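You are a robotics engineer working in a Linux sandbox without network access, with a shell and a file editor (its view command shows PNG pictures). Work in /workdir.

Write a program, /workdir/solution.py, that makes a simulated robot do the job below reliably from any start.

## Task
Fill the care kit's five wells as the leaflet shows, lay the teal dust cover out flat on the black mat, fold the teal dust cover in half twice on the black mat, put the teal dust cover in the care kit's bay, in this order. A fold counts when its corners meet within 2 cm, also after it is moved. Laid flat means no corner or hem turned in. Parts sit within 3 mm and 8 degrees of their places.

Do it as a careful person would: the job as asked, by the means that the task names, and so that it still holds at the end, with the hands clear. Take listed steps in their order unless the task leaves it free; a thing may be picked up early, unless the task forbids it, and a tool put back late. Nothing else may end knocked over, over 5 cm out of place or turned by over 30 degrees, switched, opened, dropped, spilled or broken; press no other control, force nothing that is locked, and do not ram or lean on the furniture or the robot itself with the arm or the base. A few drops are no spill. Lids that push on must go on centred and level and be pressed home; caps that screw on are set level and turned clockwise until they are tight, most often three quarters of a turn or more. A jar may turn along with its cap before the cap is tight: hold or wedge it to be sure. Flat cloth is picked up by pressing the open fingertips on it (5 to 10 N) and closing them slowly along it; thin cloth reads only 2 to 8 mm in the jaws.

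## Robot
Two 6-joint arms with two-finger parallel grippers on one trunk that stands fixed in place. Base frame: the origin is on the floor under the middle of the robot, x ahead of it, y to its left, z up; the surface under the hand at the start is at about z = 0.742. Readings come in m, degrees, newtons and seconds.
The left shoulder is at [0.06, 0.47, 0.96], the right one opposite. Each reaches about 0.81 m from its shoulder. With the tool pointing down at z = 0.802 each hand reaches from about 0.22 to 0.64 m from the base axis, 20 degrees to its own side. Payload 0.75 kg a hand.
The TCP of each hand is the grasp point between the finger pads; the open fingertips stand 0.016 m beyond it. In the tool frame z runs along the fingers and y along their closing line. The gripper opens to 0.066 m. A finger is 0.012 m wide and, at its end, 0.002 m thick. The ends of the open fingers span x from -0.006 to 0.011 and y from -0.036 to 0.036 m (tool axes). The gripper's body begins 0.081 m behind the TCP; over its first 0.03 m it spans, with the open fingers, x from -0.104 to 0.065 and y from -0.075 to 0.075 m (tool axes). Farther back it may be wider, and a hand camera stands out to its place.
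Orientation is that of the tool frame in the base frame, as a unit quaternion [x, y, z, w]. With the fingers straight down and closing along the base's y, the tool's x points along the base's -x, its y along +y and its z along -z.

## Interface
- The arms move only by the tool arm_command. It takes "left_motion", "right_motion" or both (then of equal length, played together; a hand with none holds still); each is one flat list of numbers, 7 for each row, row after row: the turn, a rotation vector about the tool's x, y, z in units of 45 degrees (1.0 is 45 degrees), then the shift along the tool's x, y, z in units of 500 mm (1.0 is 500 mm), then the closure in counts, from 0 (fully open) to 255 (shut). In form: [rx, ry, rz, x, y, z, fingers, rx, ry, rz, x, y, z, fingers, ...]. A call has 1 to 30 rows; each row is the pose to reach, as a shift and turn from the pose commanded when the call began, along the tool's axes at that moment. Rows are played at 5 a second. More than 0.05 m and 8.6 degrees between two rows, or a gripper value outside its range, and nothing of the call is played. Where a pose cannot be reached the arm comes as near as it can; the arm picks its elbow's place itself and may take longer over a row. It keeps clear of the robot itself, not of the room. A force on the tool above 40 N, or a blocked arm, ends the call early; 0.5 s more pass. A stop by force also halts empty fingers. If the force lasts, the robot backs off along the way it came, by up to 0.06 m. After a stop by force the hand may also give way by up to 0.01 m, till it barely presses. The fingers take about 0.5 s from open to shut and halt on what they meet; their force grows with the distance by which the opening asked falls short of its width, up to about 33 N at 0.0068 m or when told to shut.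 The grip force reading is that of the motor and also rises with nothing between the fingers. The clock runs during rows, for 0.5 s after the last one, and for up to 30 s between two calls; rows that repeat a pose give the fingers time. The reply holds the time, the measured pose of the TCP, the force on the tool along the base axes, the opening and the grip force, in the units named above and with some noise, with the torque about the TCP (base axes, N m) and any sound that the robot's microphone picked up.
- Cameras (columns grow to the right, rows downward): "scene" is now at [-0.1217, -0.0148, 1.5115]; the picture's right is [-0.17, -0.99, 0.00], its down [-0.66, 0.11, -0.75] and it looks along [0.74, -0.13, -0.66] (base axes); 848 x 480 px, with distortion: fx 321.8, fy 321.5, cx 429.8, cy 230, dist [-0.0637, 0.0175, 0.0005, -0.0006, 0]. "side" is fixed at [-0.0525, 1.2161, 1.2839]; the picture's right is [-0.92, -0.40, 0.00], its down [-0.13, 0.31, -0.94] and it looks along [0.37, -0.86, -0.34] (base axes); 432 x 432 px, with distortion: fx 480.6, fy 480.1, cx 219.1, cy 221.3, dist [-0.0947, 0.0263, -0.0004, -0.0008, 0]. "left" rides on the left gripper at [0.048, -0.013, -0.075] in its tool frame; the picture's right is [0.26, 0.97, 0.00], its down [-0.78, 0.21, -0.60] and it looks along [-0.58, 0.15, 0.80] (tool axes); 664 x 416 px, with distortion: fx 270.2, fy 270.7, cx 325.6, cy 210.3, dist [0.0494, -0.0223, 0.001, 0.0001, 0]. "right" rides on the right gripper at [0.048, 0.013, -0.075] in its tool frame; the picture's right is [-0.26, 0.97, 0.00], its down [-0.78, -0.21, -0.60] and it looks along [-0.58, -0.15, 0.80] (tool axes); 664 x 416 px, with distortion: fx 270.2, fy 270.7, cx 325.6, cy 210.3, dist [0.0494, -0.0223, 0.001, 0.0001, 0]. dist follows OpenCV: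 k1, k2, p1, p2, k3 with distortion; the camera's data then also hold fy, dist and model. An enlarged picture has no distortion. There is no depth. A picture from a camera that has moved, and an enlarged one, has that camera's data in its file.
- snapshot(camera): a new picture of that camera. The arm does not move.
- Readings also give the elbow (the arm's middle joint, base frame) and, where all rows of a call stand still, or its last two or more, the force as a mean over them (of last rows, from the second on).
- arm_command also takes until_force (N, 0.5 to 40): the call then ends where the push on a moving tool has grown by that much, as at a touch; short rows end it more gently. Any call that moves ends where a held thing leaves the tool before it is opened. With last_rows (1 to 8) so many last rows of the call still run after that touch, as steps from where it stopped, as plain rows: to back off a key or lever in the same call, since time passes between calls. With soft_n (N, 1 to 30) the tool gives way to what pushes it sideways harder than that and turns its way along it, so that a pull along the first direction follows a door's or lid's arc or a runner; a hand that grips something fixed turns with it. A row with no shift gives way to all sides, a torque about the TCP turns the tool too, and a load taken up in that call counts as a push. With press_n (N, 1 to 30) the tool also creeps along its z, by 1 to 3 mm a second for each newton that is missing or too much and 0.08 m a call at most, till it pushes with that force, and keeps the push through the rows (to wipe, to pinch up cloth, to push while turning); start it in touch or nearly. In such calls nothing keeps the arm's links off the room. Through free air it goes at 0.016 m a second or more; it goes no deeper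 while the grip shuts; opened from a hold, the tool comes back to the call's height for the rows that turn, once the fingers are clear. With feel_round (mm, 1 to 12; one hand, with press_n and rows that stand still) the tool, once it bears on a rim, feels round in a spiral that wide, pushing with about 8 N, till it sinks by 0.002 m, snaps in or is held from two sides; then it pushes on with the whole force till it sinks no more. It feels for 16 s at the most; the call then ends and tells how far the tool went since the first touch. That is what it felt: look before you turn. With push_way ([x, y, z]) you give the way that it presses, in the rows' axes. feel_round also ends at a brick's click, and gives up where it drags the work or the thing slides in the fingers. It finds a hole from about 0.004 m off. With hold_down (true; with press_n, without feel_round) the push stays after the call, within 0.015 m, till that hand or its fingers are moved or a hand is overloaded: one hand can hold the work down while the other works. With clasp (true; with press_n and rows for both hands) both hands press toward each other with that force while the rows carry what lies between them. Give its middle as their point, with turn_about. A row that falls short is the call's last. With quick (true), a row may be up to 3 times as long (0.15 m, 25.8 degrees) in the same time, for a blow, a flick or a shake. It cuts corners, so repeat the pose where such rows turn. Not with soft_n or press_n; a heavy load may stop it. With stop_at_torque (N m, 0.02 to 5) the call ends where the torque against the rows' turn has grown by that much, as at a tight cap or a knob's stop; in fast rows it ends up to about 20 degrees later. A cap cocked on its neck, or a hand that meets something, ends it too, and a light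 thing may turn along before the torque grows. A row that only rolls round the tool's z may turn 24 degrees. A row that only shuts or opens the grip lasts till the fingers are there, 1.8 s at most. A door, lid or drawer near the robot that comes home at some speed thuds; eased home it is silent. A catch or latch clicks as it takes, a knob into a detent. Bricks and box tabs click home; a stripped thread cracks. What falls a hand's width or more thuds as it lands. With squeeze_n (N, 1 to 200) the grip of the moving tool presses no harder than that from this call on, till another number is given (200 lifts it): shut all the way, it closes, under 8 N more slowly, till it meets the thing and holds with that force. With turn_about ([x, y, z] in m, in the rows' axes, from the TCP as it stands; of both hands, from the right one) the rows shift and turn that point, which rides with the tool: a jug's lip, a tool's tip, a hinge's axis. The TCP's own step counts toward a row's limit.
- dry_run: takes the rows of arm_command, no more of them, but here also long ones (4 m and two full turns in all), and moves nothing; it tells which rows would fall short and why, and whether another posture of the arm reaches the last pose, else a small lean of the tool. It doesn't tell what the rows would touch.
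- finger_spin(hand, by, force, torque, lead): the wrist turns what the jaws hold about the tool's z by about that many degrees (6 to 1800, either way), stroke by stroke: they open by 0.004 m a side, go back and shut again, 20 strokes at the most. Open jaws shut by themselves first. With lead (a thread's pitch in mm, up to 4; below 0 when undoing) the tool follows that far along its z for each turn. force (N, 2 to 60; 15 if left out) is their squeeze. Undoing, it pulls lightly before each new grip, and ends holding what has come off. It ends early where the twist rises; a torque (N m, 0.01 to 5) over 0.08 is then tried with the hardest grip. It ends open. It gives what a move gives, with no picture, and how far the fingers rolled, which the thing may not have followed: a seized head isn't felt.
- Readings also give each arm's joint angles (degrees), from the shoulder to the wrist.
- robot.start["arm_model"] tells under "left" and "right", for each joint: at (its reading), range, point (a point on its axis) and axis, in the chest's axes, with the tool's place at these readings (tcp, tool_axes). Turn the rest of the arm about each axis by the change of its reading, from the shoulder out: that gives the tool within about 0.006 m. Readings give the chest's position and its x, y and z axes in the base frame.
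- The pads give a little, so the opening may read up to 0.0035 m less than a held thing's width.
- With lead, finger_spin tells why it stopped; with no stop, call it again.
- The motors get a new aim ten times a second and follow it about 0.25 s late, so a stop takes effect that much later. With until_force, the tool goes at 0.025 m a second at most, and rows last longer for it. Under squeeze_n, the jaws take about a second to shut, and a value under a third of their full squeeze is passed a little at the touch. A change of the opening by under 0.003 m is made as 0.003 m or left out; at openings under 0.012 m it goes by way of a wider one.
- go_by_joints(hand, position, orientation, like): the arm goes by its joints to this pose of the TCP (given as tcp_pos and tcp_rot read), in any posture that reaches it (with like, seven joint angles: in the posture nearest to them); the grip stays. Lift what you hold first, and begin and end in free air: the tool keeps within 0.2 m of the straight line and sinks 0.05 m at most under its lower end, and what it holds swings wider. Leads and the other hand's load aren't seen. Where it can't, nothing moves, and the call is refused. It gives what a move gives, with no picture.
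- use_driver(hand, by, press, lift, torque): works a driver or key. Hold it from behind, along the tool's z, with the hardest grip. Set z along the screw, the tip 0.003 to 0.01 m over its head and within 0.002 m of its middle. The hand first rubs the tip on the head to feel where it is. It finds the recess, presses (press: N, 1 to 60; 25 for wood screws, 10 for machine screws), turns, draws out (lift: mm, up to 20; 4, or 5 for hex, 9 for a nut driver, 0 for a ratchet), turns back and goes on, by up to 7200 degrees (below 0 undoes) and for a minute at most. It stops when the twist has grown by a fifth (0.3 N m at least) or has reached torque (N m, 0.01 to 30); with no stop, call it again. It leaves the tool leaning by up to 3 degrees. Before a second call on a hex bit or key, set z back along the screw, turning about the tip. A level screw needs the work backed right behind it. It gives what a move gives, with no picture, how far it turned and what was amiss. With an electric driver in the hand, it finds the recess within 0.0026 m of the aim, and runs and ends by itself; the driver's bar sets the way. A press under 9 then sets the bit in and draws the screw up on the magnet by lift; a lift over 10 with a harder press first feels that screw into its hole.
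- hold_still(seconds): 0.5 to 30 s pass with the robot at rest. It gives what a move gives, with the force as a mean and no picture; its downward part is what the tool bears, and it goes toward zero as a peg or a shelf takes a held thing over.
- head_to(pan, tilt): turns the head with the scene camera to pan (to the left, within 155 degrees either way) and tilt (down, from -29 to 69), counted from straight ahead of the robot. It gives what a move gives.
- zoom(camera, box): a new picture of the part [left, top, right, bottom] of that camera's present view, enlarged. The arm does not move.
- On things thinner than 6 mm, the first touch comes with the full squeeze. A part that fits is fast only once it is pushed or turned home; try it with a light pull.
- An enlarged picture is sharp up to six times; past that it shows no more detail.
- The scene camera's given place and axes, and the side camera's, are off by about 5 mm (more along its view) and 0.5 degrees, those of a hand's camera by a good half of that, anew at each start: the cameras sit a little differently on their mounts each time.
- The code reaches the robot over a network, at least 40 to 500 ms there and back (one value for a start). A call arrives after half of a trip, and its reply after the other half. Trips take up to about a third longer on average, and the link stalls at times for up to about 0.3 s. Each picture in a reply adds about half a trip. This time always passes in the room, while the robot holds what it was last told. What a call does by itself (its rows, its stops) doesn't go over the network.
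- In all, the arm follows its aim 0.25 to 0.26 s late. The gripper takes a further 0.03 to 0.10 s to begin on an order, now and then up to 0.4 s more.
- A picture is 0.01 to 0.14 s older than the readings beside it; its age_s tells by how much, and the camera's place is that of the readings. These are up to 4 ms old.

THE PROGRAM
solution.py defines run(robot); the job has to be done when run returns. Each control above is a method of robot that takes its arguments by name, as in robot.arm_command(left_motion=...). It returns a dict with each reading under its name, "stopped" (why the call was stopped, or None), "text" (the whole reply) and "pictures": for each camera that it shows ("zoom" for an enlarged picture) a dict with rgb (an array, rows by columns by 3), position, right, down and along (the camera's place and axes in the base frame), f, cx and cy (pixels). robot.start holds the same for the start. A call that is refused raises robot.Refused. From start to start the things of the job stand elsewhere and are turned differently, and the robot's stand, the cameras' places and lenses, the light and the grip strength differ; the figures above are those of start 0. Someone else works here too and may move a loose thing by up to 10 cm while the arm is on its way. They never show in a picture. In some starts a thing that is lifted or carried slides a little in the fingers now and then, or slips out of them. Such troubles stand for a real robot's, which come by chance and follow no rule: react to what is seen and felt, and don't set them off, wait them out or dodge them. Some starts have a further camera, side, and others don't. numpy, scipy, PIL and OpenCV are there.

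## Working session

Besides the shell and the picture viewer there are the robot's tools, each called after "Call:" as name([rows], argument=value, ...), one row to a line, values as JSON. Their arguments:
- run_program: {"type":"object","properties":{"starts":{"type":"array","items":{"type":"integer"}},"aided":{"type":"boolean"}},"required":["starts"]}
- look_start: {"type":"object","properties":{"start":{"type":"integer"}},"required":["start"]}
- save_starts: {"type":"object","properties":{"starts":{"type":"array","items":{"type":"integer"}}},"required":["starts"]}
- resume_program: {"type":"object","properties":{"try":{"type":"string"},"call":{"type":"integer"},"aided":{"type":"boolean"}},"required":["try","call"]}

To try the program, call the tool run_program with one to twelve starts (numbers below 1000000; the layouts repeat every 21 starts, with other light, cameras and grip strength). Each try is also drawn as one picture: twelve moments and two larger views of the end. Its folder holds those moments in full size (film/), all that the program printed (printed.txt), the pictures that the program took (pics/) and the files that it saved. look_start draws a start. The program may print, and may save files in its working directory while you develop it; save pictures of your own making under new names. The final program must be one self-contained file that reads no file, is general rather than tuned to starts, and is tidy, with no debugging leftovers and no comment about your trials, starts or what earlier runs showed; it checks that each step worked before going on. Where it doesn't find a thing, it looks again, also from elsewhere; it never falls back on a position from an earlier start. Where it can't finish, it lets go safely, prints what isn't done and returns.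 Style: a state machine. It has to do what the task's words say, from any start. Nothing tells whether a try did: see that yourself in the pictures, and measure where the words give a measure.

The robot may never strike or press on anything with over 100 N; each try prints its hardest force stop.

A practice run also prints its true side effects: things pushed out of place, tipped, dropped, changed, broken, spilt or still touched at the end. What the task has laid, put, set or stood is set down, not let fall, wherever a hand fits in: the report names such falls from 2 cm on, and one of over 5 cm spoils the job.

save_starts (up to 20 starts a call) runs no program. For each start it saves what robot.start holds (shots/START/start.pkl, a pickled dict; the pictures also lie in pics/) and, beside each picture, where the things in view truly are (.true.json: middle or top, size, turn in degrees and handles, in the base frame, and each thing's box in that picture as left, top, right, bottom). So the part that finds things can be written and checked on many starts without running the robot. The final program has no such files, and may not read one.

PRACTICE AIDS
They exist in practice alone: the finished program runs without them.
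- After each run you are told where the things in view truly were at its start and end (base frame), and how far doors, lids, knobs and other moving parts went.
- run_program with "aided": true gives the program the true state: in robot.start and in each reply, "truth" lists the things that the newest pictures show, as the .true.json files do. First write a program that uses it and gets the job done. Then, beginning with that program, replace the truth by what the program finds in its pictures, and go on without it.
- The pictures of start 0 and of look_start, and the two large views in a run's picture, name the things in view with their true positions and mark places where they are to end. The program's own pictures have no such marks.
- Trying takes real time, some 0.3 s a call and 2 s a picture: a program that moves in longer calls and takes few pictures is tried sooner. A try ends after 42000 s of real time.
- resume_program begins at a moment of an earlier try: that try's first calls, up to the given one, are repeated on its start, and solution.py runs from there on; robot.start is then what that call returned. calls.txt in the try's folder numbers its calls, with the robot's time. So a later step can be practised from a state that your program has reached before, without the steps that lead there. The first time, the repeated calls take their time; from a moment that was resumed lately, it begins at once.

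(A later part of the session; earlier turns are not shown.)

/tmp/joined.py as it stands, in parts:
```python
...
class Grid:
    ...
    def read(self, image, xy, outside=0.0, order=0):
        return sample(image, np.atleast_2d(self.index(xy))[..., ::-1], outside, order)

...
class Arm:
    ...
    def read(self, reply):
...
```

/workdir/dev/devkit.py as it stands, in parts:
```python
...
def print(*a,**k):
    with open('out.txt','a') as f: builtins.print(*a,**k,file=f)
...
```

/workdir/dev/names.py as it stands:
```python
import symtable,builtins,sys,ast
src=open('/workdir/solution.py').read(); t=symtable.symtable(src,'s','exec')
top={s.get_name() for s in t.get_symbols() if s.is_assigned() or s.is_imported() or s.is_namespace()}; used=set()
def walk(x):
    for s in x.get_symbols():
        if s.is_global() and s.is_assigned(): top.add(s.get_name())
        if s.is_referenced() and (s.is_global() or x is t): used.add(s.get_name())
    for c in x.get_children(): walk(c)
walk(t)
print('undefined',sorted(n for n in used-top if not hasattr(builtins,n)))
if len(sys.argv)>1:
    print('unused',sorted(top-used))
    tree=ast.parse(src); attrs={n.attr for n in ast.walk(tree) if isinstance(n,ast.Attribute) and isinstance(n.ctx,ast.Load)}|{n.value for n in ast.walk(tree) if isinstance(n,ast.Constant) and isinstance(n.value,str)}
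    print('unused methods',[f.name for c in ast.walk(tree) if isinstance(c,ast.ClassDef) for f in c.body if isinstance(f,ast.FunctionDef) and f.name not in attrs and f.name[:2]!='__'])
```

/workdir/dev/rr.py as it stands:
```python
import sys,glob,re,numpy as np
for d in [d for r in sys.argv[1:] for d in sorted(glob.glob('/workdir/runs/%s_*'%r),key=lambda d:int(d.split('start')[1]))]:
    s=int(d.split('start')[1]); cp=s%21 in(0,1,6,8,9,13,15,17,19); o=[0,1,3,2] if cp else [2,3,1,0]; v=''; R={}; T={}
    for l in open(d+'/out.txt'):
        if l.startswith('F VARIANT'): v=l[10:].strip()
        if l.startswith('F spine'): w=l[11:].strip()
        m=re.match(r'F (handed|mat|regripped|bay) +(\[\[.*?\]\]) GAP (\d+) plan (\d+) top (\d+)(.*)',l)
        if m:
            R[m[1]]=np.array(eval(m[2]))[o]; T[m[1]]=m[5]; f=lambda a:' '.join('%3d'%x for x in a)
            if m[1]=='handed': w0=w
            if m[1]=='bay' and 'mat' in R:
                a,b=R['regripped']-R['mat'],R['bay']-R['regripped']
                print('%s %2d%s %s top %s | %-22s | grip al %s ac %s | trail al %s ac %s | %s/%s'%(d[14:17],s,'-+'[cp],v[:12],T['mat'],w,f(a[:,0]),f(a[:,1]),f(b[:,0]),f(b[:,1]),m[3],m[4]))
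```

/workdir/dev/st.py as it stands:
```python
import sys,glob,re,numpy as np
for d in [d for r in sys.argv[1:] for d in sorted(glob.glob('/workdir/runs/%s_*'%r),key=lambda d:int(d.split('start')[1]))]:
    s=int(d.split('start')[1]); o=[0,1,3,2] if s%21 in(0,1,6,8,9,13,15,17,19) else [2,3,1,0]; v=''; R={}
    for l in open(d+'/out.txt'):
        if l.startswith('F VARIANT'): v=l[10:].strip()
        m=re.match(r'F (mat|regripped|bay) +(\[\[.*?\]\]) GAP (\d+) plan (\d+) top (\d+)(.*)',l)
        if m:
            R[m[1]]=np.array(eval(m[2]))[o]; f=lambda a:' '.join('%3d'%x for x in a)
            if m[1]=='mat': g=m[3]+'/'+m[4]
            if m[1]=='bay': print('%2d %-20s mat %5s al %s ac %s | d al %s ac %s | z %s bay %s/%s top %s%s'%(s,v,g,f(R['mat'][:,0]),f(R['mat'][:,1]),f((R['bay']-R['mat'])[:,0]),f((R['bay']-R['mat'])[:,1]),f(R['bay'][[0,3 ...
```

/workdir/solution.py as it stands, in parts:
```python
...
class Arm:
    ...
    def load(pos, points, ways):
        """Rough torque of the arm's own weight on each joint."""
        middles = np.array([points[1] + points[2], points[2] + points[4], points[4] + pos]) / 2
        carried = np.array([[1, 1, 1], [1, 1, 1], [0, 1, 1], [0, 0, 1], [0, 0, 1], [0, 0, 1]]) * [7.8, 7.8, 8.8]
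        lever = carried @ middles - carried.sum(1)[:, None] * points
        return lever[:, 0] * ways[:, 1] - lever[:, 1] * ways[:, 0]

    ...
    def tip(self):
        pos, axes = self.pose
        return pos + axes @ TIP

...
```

```bash
cd /workdir/runs; grep -A3 "F SLIP \(lay_out\|trail\)" 13?_*/out.txt | cut -c1-200; ls 139_start13/pics | tail -5; cd ../dev; python3 - <<'E'
import pickle,sys
for n in (156,158):
    try:
        src=open('../runs/139_start13/ckpt_%d.pkl'%n,'rb').read(); print(len(src))
    except Exception as e: print(e)
E
grep -n "ckpt" hooksm.py | head
```

```text
134_start1/out.txt:F SLIP lay_out the load slipped out of the fingers
134_start1/out.txt-== STATE recover_cloth 365 t 756 12:07:08
134_start1/out.txt-== STATE trail 370 t 767 12:07:42
134_start1/out.txt-== STATE take_tail 373 t 778 12:08:21
--
134_start11/out.txt:F SLIP trail the load slipped out of the fingers
134_start11/out.txt-== STATE return_cloth 180 t 307 11:42:15
134_start11/out.txt-== STATE recover_cloth 180 t 307 11:42:15
134_start11/out.txt-== STATE inspect 182 t 310 11:42:16
--
134_start13/out.txt:F SLIP lay_out the load slipped out of the fingers
134_start13/out.txt-== STATE recover_cloth 308 t 591 11:58:54
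134_start13/out.txt-== STATE trail 313 t 600 11:59:15
134_start13/out.txt-== STATE take_tail 316 t 610 11:59:41
--
134_start13/out.txt:F SLIP lay_out the load slipped out of the fingers
134_start13/out.txt-== STATE recover_cloth 416 t 856 12:09:09
134_start13/out.txt-== STATE trail 421 t 866 12:09:35
134_start13/out.txt-== STATE take_tail 424 t 877 12:10:07
--
134_start8/out.txt:F SLIP lay_out the load slipped out of the fingers
134_start8/out.txt-== STATE recover_cloth 191 t 347 11:45:45
134_start8/out.txt-== STATE trail 196 t 358 11:46:36
134_start8/out.txt-== STATE take_tail 199 t 370 11:47:42
--
136_start7/out.txt:F SLIP lay_out the load slipped out of the fingers
136_start7/out.txt-== STATE recover_cloth 50 t 141 20:09:50
136_start7/out.txt-== STATE trail 55 t 151 20:10:30
136_start7/out.txt-== STATE take_tail 58 t 162 20:11:19
--
137_start23/out.txt:F SLIP lay_out the load slipped out of the fingers
137_start23/out.txt-== STATE recover_cloth 456 t 926 20:59:36
137_start23/out.txt-== STATE trail 461 t 936 20:59:56
137_start23/out.txt-== STATE take_tail 464 t 946 21:00:22
--
137_start32/out.txt:F SLIP lay_out the load slipped out of the fingers
137_start32/out.txt-== STATE recover_cloth 242 t 429 20:42:11
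137_start32/out.txt-== STATE trail 245 t 437 20:42:35
137_start32/out.txt-== STATE take_tail 248 t 448 20:43:35
--
137_start41/out.txt:F SLIP trail the load slipped out of the fingers
137_start41/out.txt-== STATE return_cloth 213 t 390 20:39:13
137_start41/out.txt-== STATE recover_cloth 213 t 390 20:39:13
137_start41/out.txt-== STATE inspect 215 t 393 20:39:15
--
138_start12/out.txt:F SLIP trail the load slipped out of the fingers
138_start12/out.txt-== STATE return_cloth 20 t 63 21:41:02
138_start12/out.txt-== STATE recover_cloth 20 t 63 21:41:02
138_start12/out.txt-== STATE inspect 22 t 66 21:41:05
--
138_start6/out.txt:F SLIP lay_out the load slipped out of the fingers
138_start6/out.txt-== STATE recover_cloth 79 t 214 21:49:16
138_start6/out.txt-== STATE trail 84 t 223 21:49:51
138_start6/out.txt-== STATE take_tail 87 t 235 21:50:35
182_zoom.png
184_zoom.json
184_zoom.png
187_zoom.json
187_zoom.png
8902418
8902301
```

```bash
cd /workdir/dev; grep -n "ckpt" *.py | head; cat mk.sh; grep -n "DRAPE\|BEFORE_TABLE\|PACKET_FROM\|CREASE_AT" p8a_items.py; grep -n "def drive" -A42 $(grep -l "def drive" *.py | head -5) | cut -c1-220 | tail -60
```

```text
devkit.py:31:def ckpt(job,**kw):
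devkit.py:34:    with open('ckpt_%d.pkl'%spy.n,'wb') as f: pickle.dump(dict(key=np.r_[spy.t,spy.last['left_tcp_pos'],spy.last['right_tcp_pos']],n=spy.n,blob=dumps(job),kw=kw),f)
devkit.py:46:    for fn in glob.glob('/workdir/runs/*/ckpt_*.pkl'):
devkit.py:177:        print('== STATE',state,spy.n,'t %.0f'%spy.t,time.strftime('%H:%M:%S')); ckpt(job,state=state)
devkit.py:184:    print('== END',state,spy.n,spy.t); ckpt(job,state=state); return state
dry.py:6:run_,call=sys.argv[1:3]; d=pickle.load(open(f'/workdir/runs/{run_}/ckpt_{call}.pkl','rb')); job=G['loads'](d['blob']); job.kw=d['kw']
dry.py:15:G['quick_setup']=lambda r:(m,job,job.rig); G['print']=builtins.print; G['keep']=lambda j,c,*a,**k:c; G['corners_txt']=lambda s:''; G['ckpt']=lambda *a,**k:None; G['status']=lambda *a,**k:None; G['variant']=lambda t:int(os.environ.get('VAR',0))
exp12.py:37:    job.park(); job.see_cloth('fold2'); ckpt(job,state='stow'); print('CKPT',rig.robot.n)
exp13.py:64:        job.park(); cloth=job.see_cloth('strip2'); O,M,n=middle_of(cloth); ckpt(job,state='crease2'); print('== CKPT',rig.robot.n)
exp13.py:81:        if st=='fold_once' and crease1(job): st='fold_twice'; ckpt(job,state=st); print('== CKPT',spy.n)
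#!/bin/sh
cd /workdir/dev; cat p[0-8]*.py devkit.py "$@" > ../solution.py; python3 -m py_compile ../solution.py && echo built
python3 names.py
6:CREASE_AT, PACKET_FROM = np.array([0.48, 0.1]), np.array([0.275, -0.025])  # where the folds are laid, within both hands' reach
13:BEFORE_TABLE = 0.2
15:DRAPE = (0.0, 0.72), (0.2, 0.68), (0.4, 0.54), (0.62, 0.33), (0.8, 0.14), (0.92, 0.065), (1.0, 0.045)
174:def drive(job,state,limit,until=()):
175-    global JOB; JOB=job; spy=job.rig.robot; import traceback; fails=collections.Counter()
176-    while state!='end' and state not in until and (spy.t<limit or state in('bare_hem','fold_twice','take_spine','check_fold','stow','check_stowed') or job.stowed):
177-        print('== STATE',state,spy.n,'t %.0f'%spy.t,time.strftime('%H:%M:%S')); ckpt(job,state=state)
178-        try: state=getattr(job,state)()
179-        except (Trouble,spy.Refused,ValueError,IndexError) as e:
180-            print('F SLIP' if isinstance(e,Slip) else 'F TROUBLE',state,e); fails[state]+=1
181-            if not isinstance(e,Trouble): print(traceback.format_exc())
182-            state=FALLBACKS[state] if fails[state]<MOST_FAILURES else 'give_up'
183-        except Exception: print('F CRASH',traceback.format_exc()); break
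184-    print('== END',state,spy.n,spy.t); ckpt(job,state=state); return state
185-def clear_items(job):
186-    rig=job.rig; arm=rig['left']; c=job.mat.centre[1]; P=[]
187-    for k in range(5):
188-        t=item_truth(rig.robot,k)
189-        if t and t[0][1]<c+.42: P.append((np.array(t[0][:2]),ITEMS[k].radius))
190-    path=[]
191-    for p,r in sorted(P,key=lambda e:-e[0][1]):
192-        w=ITEMS[0].radius; a=p-[0,r+.018]; b=np.array([np.clip(p[0],.33,.66),c+.45])
193-        path+=[leaned(arm,at(s,z),attitude(-90,0),.58) for s,z in((a,.87),(a,.752),(b,.752),(b-[0,.02],.87))]
194-    if not path: return
195-    try:
196-        travel(rig,{'left':path[0]},job.blocks,.006)
197-        for i in range(0,len(path),4):
198-            if not rig.move({'left':path[i:i+4]},.22): rig.move({'left':[lifted(arm,arm.pose,.9)]})
199-    except Trouble as e: print('clear',e)
200-    job.park()
```

View /workdir/runs/139_start13/pics/187_zoom.png

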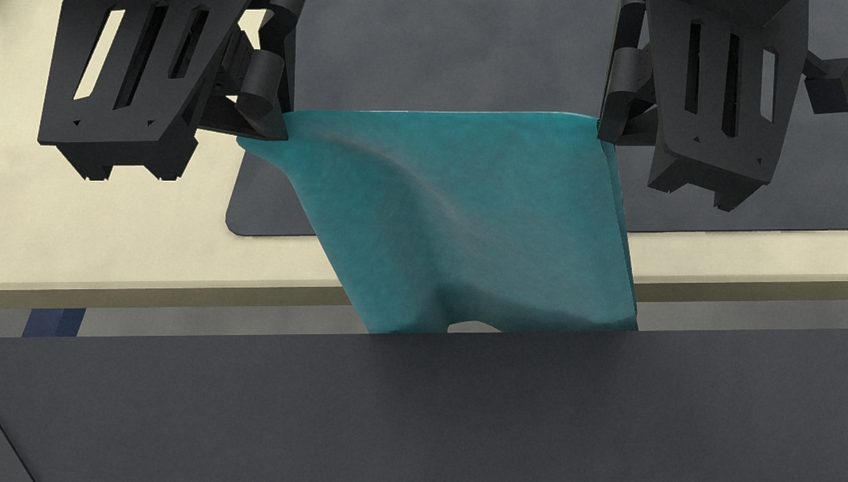

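```bash
cd /workdir/dev; sed -n 1,8p dry.py | cut -c1-250; cat > ck.py <<'E'
import sys,pickle,numpy as np
G={'__name__':'solution'}; exec(open('/workdir/runs/%s/solution.py'%sys.argv[1]).read(),G)
for c in sys.argv[2:]:
    d=pickle.load(open(f'/workdir/runs/{sys.argv[1]}/ckpt_{c}.pkl','rb')); job=G['loads'](d['blob'])
    for n,a in job.rig.arms.items(): print(c,n,a.tip.round(3),a.opening,a.grip,a.bereft,a.force)
E
python3 ck.py 139_start13 156 158; grep -n "class Spy" -A22 devkit.py | cut -c1-260
```

```text
# dry.py RUN CALL [logrun tag]: plays solution.py's run() on a kinematic stand-in from a checkpoint; pictures come from a log
import sys,pickle,numpy as np,builtins,os,re
os.makedirs('/tmp/dry',exist_ok=True); os.chdir('/tmp/dry')
G={'__name__':'sol'}; exec(compile(open('/workdir/solution.py').read(),'solution.py','exec'),G); globals().update({k:v for k,v in G.items() if k not in('print',) and not k.startswith('__')})
src=open('/workdir/dev/mock.py').read(); exec(src[src.index('class Mock'):src.index('def top_camera')])
run_,call=sys.argv[1:3]; d=pickle.load(open(f'/workdir/runs/{run_}/ckpt_{call}.pkl','rb')); job=G['loads'](d['blob']); job.kw=d['kw']
m=Mock(int(run_.split('start')[1])%21); m.held=float(os.environ.get('HELD',.0035)); job.rig.robot=m; m.truth=None; m.last={h+'_torque':[0,0,0] for h in HANDS}
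for h in HANDS: m.A[h]=job.rig[h]; m.q[h]=job.rig[h].q.copy(); m.aim[h]=job.rig[h].aim.copy()
156 left [0.324 0.158 0.851] 0.0 255.0 True [ 0.6 -2.7  0.9]
156 right [0.293 0.026 0.852] 0.0 255.0 False [0.8 3.6 1.2]
158 left [0.324 0.158 0.91 ] 0.0299 139.0909090909091 False [ 0.2 -0.1 -8.8]
158 right [0.294 0.024 0.907] 0.0299 139.0909090909091 False [ -0.7  -2.  -10.8]
5:class Spy:
6-    def __init__(s,robot): s._r=robot; s.start=robot.start; s.Refused=robot.Refused; s.n=0; s.truth=robot.start.get('truth'); s.t=robot.start.get('t',0); s.last=robot.start
7-    def __getattr__(s,k):
8-        f=getattr(s._r,k)
9-        def g(**kw):
10-            s.n+=1; r=f(**kw)
11-            if r.get('truth'): s.truth=r['truth']
12-            if 't' in r: s.t=r['t']; s.last=r
13-            if r.get('stopped'): print('   [stopped]',s.n,r['stopped'])
14-            for line in str(r.get('text','')).split('\n'):
15-                if 'out of reach' in line and k!='dry_run': print('   [reply]',s.n,line[:200])
16-            for key in r:
17-                if 'short' in key or 'sound' in key or 'hear' in key: print('   [reply]',s.n,key,r[key])
18-            return r
19-        return g
20-    def thing(s,n):
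21-        for t in s.truth or []:
22-            if n in t['name']: return t
23-LOG=[]
24-def keep(job,cam,tag,**kw):
25-    d=dict(cam.__dict__); d.update(tag=tag,n=job.rig.robot.n,truth=job.rig.robot.truth,poses={h:(*job.rig[h].pose,job.rig[h].opening) for h in HANDS},**kw)
26-    d['rgb']=cv2.imencode('.jpg',cam.rgb[...,::-1],[cv2.IMWRITE_JPEG_QUALITY,96,cv2.IMWRITE_JPEG_SAMPLING_FACTOR,cv2.IMWRITE_JPEG_SAMPLING_FACTOR_444])[1]
27-    with open('log.pkl','ab') as f: pickle.dump(d,f)
```

```bash
cd /workdir/dev; for r in 137 138 139; do python3 st.py $r; done 2>&1 | cut -c1-200; python3 rr.py 137 138 139 2>&1 | cut -c1-200 | tail -60
```

```text
23                      mat  11/9 al  -1  -4   0   5 ac  -1   1  -3   3 | d al   7   0  -2  -5 ac  -6  -8   6   8 | z  11   3 bay 20/19 top 38 [49, 91]
23                      mat 17/13 al  -1  -4  -2   7 ac  -3  -4   4   2 | d al   7   1   0  -7 ac   0  -3   0   4 | z  18   3 bay 18/13 top 40 [25, 94]
25                      mat 13/11 al   3  -4  -5   6 ac  -1   3  -2   0 | d al   4  -2  -1  -2 ac  -9  -8   7  10 | z  12   3 bay 22/20 top 34 [51, 86]
25                      mat   9/7 al   0  -3  -2   4 ac  -1   0   0   1 | d al   7  -1  -1  -4 ac  -5  -5   4   5 | z  12   3 bay 17/14 top 36 [45, 91]
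27                      mat 11/10 al   4  -4  -3   3 ac  -3  -5   5   3 | d al   6  -3  -3   1 ac  -2   0   0   1 | z   8   3 bay 20/19 top 36 [-97, 73]
32                      mat 16/12 al   1  -5  -3   7 ac  -1   0  -2   2 | d al   5   1  -1  -6 ac  -4  -4   4   5 | z  23   7 bay 21/13 top 36 [44, 85]
32                      mat 23/16 al  -2  -3  -4   8 ac  -7  -1   3   6 | d al  12  10  -8 -12 ac -13 -12  10  14 | z  20   6 bay 44/41 top 44 [24, 90]
34                      mat 13/12 al   7  -4  -5   3 ac   0   0   2  -1 | d al   4  -2  -1  -3 ac  -4   1   1   2 | z   9   3 bay 19/18 top 40 [-91, 75]
38                      mat 23/10 al   5  -2  -3   0 ac   1  -5   3   1 | d al   9  -3  -3  -3 ac  -3   2   0   1 | z  25   3 bay 29/21 top 35 [-82, 86]
 1 0.004 0.002          mat 24/23 al  -1  -4  -2   7 ac  13  -6 -10   3 | d al  10  -3  -3  -4 ac -11   2   3   6 | z  10   3 bay 19/18 top 33 [-98, 81]
 3 0.002 0.004          mat  12/9 al   0  -1  -4   5 ac   1   1  -1  -1 | d al   6   0   0  -6 ac  -6  -6   3   8 | z  14   3 bay 18/14 top 32 [37, 101]
 8 0.008 0.002          mat   9/9 al   2   0  -3   1 ac   4   2  -3  -3 | d al  12  -6  -2  -4 ac  -4   1   1   1 | z   9   3 bay 20/20 top 38 [-96, 72]
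12 0.002 0.002          mat 14/13 al   2  -4  -5   7 ac  -2   2  -3   3 | d al   5   0   0  -6 ac  -5  -8   5   8 | z  14   8 bay 20/19 top 38 [40, 95]
15 0.004 0.004          mat 12/12 al   0   0  -1   1 ac   6  -6   0   1 | d al  17  -6  -5  -7 ac -25   0  -3  26 | z   9   8 bay 51/51 top 33 [-29, 107]
16 0.002 0.004          mat 23/13 al   0  -3  -2   5 ac  -6   0   0   6 | d al   9  -3  -2  -4 ac  -3  -6   5   4 | z  21   3 bay 27/21 top 35 [56, 87]
17 0.008 0.002          mat 28/27 al   3  -5  -7   9 ac  17  -7   0 -10 | d al   1   0  -2   1 ac  -3   0   0   4 | z  12   3 bay 23/23 top 47 [-113, 56]
18 0.002 0.002          mat 14/14 al   1  -6  -3   8 ac   2  -2   4  -3 | d al   5   3   1 -10 ac  -4  -4   1   6 | z  17   4 bay 16/11 top 40 [37, 90]
 0 1.2                  mat   8/5 al   1  -2  -2   2 ac  -1  -2   3   1 | d al   3   0  -1   0 ac  -1  -1   0   2 | z  10   4 bay 9/9 top 44 [-106, 63]
 4 (0.018, 15, -22)     mat 11/11 al   0  -2  -2   5 ac  -3   6  -5   1 | d al  18  -6  -6  -8 ac  -3  -7   5   6 | z   9   3 bay 27/27 top 41 [50, 89]
 8 1.45                 mat 12/12 al   3  -2  -3   2 ac  -3  -5   6   2 | d al  12  -4  -4  -4 ac  -7   3   1   2 | z   6   3 bay 28/28 top 32 [-61, 91]
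 9 1.2                  mat 13/12 al   7  -4  -3   0 ac   2   3  -3  -2 | d al   4  -2  -1  -2 ac  -3   1   2   1 | z   8   3 bay 18/18 top 36 [-91, 81]
10 (0.015, 25, -15)     mat 22/22 al  -3  -7  -4  14 ac  -4  -3   1   5 | d al   2   3   2  -8 ac  -1  -3   2   4 | z  12   9 bay 18/18 top 36 [32, 93]
16 (0.015, 25, -15)     mat  11/9 al   3  -5  -3   5 ac  -2   0   2   0 | d al  14  -2  -3  -9 ac   0  -6   0   6 | z  12   3 bay 24/24 top 47 [31, 91]
17 1.45                 mat 19/17 al  10  -7  -6   3 ac   2  -2   2  -2 | d al   6   1   0  -6 ac  -3   1   0   3 | z  15   3 bay 25/22 top 39 [-92, 74]
137 23-  top 16 | w 10.5 tip [-11, -3, 5] | grip al   0   0   0   0 ac   0   0   0   0 | trail al   7   0  -2  -5 ac  -6  -8   6   8 | 20/19
137 23-  top 20 | w 10.8 tip [-11, -4, 5] | grip al   1   0   0   0 ac  -1   1   1   1 | trail al   6   1   0  -7 ac   1  -4  -1   3 | 18/13
137 25-  top 24 | w 3.2 tip [-14, 1, 5]  | grip al   3  -1  -1  -1 ac  -1  -1   1   1 | trail al   1  -1   0  -1 ac  -8  -7   6   9 | 22/20
137 25-  top 13 | w 10.5 tip [-10, -2, 6] | grip al   1   0   0   0 ac  -2   1   1   0 | trail al   6  -1  -1  -4 ac  -3  -6   3   5 | 17/14
137 27+  top 19 | w 3.2 tip [-12, 8, 6]  | grip al   6  -3  -2  -1 ac  -3   2   1   0 | trail al   0   0  -1   2 ac   1  -2  -1   1 | 20/19
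137 32-  top 22 | w 11.3 tip [-10, -1, 6] | grip al   0   0   0   0 ac  -1   0   1   1 | trail al   5   1  -1  -6 ac  -3  -4   3   4 | 21/13
137 32-  top 33 | w 4.2 tip [-13, 0, 7]  | grip al   7   5  -4  -6 ac  -7  -6   5   6 | trail al   5   5  -4  -6 ac  -6  -6   5   8 | 44/41
137 34+  top 20 | w 10.5 tip [-9, 6, 5]  | grip al   3  -2  -1  -1 ac  -2   0   0   0 | trail al   1   0   0  -2 ac  -2   1   1   2 | 19/18
137 38+  top 23 | w 9.4 tip [-5, 3, 7]   | grip al   5  -2  -2  -2 ac  -1   0   0   1 | trail al   4  -1  -1  -1 ac  -2   2   0   0 | 29/21
138  1+ 0.004 0.002 top 34 | w 5.5 tip [-1, 0, 9]   | grip al   7  -2  -2  -2 ac  -5   1   2   2 | trail al   3  -1  -1  -2 ac  -6   1   1   4 | 19/18
138  3- 0.002 0.004 top 19 | w 10.8 tip [-9, -2, 6] | grip al   1   0   0   0 ac  -1  -1   1   1 | trail al   5   0   0  -6 ac  -5  -5   2   7 | 18/14
138  8+ 0.008 0.002 top 21 | w 5.3 tip [-3, 3, 10]  | grip al  12  -5  -3  -4 ac  -5   2   2   1 | trail al   0  -1   1   0 ac   1  -1  -1   0 | 20/20
138 12- 0.002 0.002 top 21 | w 11.0 tip [-9, -2, 6] | grip al   0   0   0   0 ac   0   0   0   0 | trail al   5   0   0  -6 ac  -5  -8   5   8 | 20/19
138 15+ 0.004 0.004 top 18 | w 3.1 tip [-6, 3, 6]   | grip al  22  -7  -7  -7 ac -10   3   3   3 | trail al  -5   1   2   0 ac -15  -3  -6  23 | 51/51
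138 16- 0.002 0.004 top 20 | w 10.5 tip [-10, -2, 5] | grip al   2  -1  -1   0 ac   0  -1   1   1 | trail al   7  -2  -1  -4 ac  -3  -5   4   3 | 27/21
138 17+ 0.008 0.002 top 22 | w 3.1 tip [-10, 6, 3]  | grip al   1   0   0  -1 ac  -1   0   0   1 | trail al   0   0  -2   2 ac  -2   0   0   3 | 23/23
138 18- 0.002 0.002 top 25 | w 3.8 tip [-9, -1, 6]  | grip al   4   0  -2  -2 ac  -2   0   0   1 | trail al   1   3   3  -8 ac  -2  -4   1   5 | 16/11
139  0+ 1.2 top 19 | w 4.6 tip [-13, 11, 9] | grip al   2   0   0  -1 ac  -2   0   0   1 | trail al   1   0  -1   1 ac   1  -1   0   1 | 9/9
139  4- (0.018, 15,  top 18 | w 9.7 tip [-9, 1, 7]   | grip al   4  -2  -2  -2 ac  -1  -2   2   2 | trail al  14  -4  -4  -6 ac  -2  -5   3   4 | 27/27
139  8+ 1.45 top 29 | w 9.9 tip [-12, 9, 7]  | grip al   2   0  -1  -1 ac   0   0   0   0 | trail al  10  -4  -3  -3 ac  -7   3   1   2 | 28/28
139  9+ 1.2 top 24 | w 2.9 tip [-12, 7, 6]  | grip al   3  -1  -1   0 ac  -1   0   1   0 | trail al   1  -1   0  -2 ac  -2   1   1   1 | 18/18
139 10- (0.015, 25,  top 23 | w 5.1 tip [-12, 2, 8]  | grip al   2   0  -1  -1 ac   1  -1   0   0 | trail al   0   3   3  -7 ac  -2  -2   2   4 | 18/18
139 16- (0.015, 25,  top 22 | w 9.5 tip [-11, -3, 6] | grip al   1   1  -1  -1 ac   0   1   0   0 | trail al  13  -3  -2  -8 ac   0  -7   0   6 | 24/24
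139 17+ 1.45 top 20 | w 5.3 tip [-17, 10, 4] | grip al   2  -1  -1  -1 ac  -1   0   1   0 | trail al   4   2   1  -5 ac  -2   1  -1   3 | 25/22
```

```bash
cd /workdir/dev; sed -n 1,60p p8a_items.py; cat final.py; cat rr.py
```

```text
# ---------------------------------------------------------------- the job

SHORTFALLS = np.array([0.005, 0.025, 0.005, 0.012])  # allowed in the flat cloth's left, far, right and near hem
STRIP_TURN = 12.0  # the strip lies so far off the y axis that both hands reach its middle
CREASE_AT, PACKET_FROM = np.array([0.48, 0.1]), np.array([0.275, -0.025])  # where the folds are laid, within both hands' reach
INSET, CREASE_INSET, HEM_INSET = 0.026, 0.015, 0.0045  # of the pinches, from the cloth's edge
STAGGER, BARING = -0.0035, 0.0068  # the first fold is off the middle, so that a band of the lower hem lies bare
DRAW_INSET, DRAW_APART, DRAW_OPENING = 0.055, 0.11, 0.03
HEM_TILT, HEM_PRESS, HEM_LEAD, HEM_OPENING = 34, 8.0, 0.0026, 0.046
SPINE_OPENING, SPINE_PRESS, FOUR_LAYERS = 0.046, 5.0, 0.0024
SPINE_STILL = {"left": 1.2, "right": 1.0}  # over 1 where the arm, stretched far, lags behind the closing jaws
BEFORE_TABLE = 0.2
# Laying down cloth that hangs: the share of the way, and the hands' height as a share of its length.
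DRAPE = (0.0, 0.72), (0.2, 0.68), (0.4, 0.54), (0.62, 0.33), (0.8, 0.14), (0.92, 0.065), (1.0, 0.045)
# Trailing the packet into the bay: places to the left of the bay's middle, and the hand's heights there.
INTO_BAY = (-0.1, -0.04, 0.17, 0.28), (0.046, 0.07, 0.075, 0.03)
SPINE_IN_BAY, OVERSHOOT, TRAIL, BAY_LEAN = np.array([-0.01, -0.096]), 0.007, 0.18, 20
# By the hand that had the closed side: how far toward that side the packet is trailed from, and by how much the jaws
# lag behind the bend. With the closed side inside the bend, these keep the top layer from creeping.
OFF_MIDDLE, TURN_LAG = {"left": 0.0, "right": 0.03}, {"left": 0, "right": 15}
PACKET_Z, BAY_Z, BAY_HALF = MAT_Z + 0.004, FLOOR_Z + 0.004, np.array([0.149, 0.114])
CORNERS_MEET, UNSEEN = 0.02, 0.002  # the latter: a margin for what a picture does not show
MOST_FOLDINGS, MOST_SPREADINGS, MOST_ITEM_TRIES = 14, 120, 12


class Job:
    """What is known of the table, and one method for each state of the job; each returns the next state."""

    def __init__(self, robot):
        self.rig = Rig(robot)
        self.mat = self.kit = None
        self.blocks, self.leaflet, self.heap_block = [], [], []
        self.places, self.packed, self.tries, self.barred = {}, set(), collections.Counter(), []
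        self.number = self.move = self.load = None
        self.cloth = self.holder = self.direction = self.span = None
        self.missed = []
        self.trails = self.lays = self.ironed = self.spreadings = self.foldings = 0
        self.tail = self.spine = None
        self.flat = self.folded = self.stowed = False

    @property
    def far(self):
        """The hand on the mat's side of the robot; it takes the far, closed edge of the first fold."""
        return "left" if self.mat.centre[1] > 0 else "right"

    def rest_pose(self, name):
        arm = self.rig[name]
        bearing = SIDE[name] * 30
        return at(arm.shoulder[:2] + 0.28 * way(bearing), 1.06), attitude(bearing)

    def survey(self):
        """Finds the mat, and from it how the head camera truly sits."""
        rig = self.rig
        for name in HANDS:
            rig.jump(name, rig[name].posture(*self.rest_pose(name)))
        for pan, tilt in ((0, 48), (-15, 44), (15, 44), (0, 56)):
            rig.turn_head(pan, tilt)
            mat = find_mat(rig.look("scene"))
            if mat is None:
import glob,ast,re
src=''.join(open(f).read() for f in sorted(glob.glob('p[0-8]*.py')))
L=src.split('\n'); drop=set()
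for n in ast.walk(ast.parse(src)):
    if isinstance(n,ast.Expr) and isinstance(n.value,ast.Call) and getattr(n.value.func,'id','')=='hook': drop|=set(range(n.lineno-1,n.end_lineno))
s='\n'.join(l for i,l in enumerate(L) if i not in drop)
s=re.sub(r'see_cloth\(("\w+"|tag)\)','see_cloth()',s).replace('see_cloth(self, tag)','see_cloth(self)').replace('see_folded(self, size, tag)','see_folded(self, size)')
s=re.sub(r'see_folded\((\w+), "\w+"\)',r'see_folded(\1)',s)
compile(s,'solution.py','exec'); assert 'hook' not in s and not re.search(r'\btag\b',s)
open('/workdir/solution.py','w').write(s); print('final',s.count('\n'),'lines; longest',max(map(len,s.split('\n'))),'prints',s.count('print('))
import sys,glob,re,numpy as np
for d in [d for r in sys.argv[1:] for d in sorted(glob.glob('/workdir/runs/%s_*'%r),key=lambda d:int(d.split('start')[1]))]:
    s=int(d.split('start')[1]); cp=s%21 in(0,1,6,8,9,13,15,17,19); o=[0,1,3,2] if cp else [2,3,1,0]; v=''; R={}; T={}
    for l in open(d+'/out.txt'):
        if l.startswith('F VARIANT'): v=l[10:].strip()
        if l.startswith('F spine'): w=l[11:].strip()
        m=re.match(r'F (handed|mat|regripped|bay) +(\[\[.*?\]\]) GAP (\d+) plan (\d+) top (\d+)(.*)',l)
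        if m:
            R[m[1]]=np.array(eval(m[2]))[o]; T[m[1]]=m[5]; f=lambda a:' '.join('%3d'%x for x in a)
            if m[1]=='handed': w0=w
            if m[1]=='bay' and 'mat' in R:
                a,b=R['regripped']-R['mat'],R['bay']-R['regripped']
                print('%s %2d%s %s top %s | %-22s | grip al %s ac %s | trail al %s ac %s | %s/%s'%(d[14:17],s,'-+'[cp],v[:12],T['mat'],w,f(a[:,0]),f(a[:,1]),f(b[:,0]),f(b[:,1]),m[3],m[4]))
```

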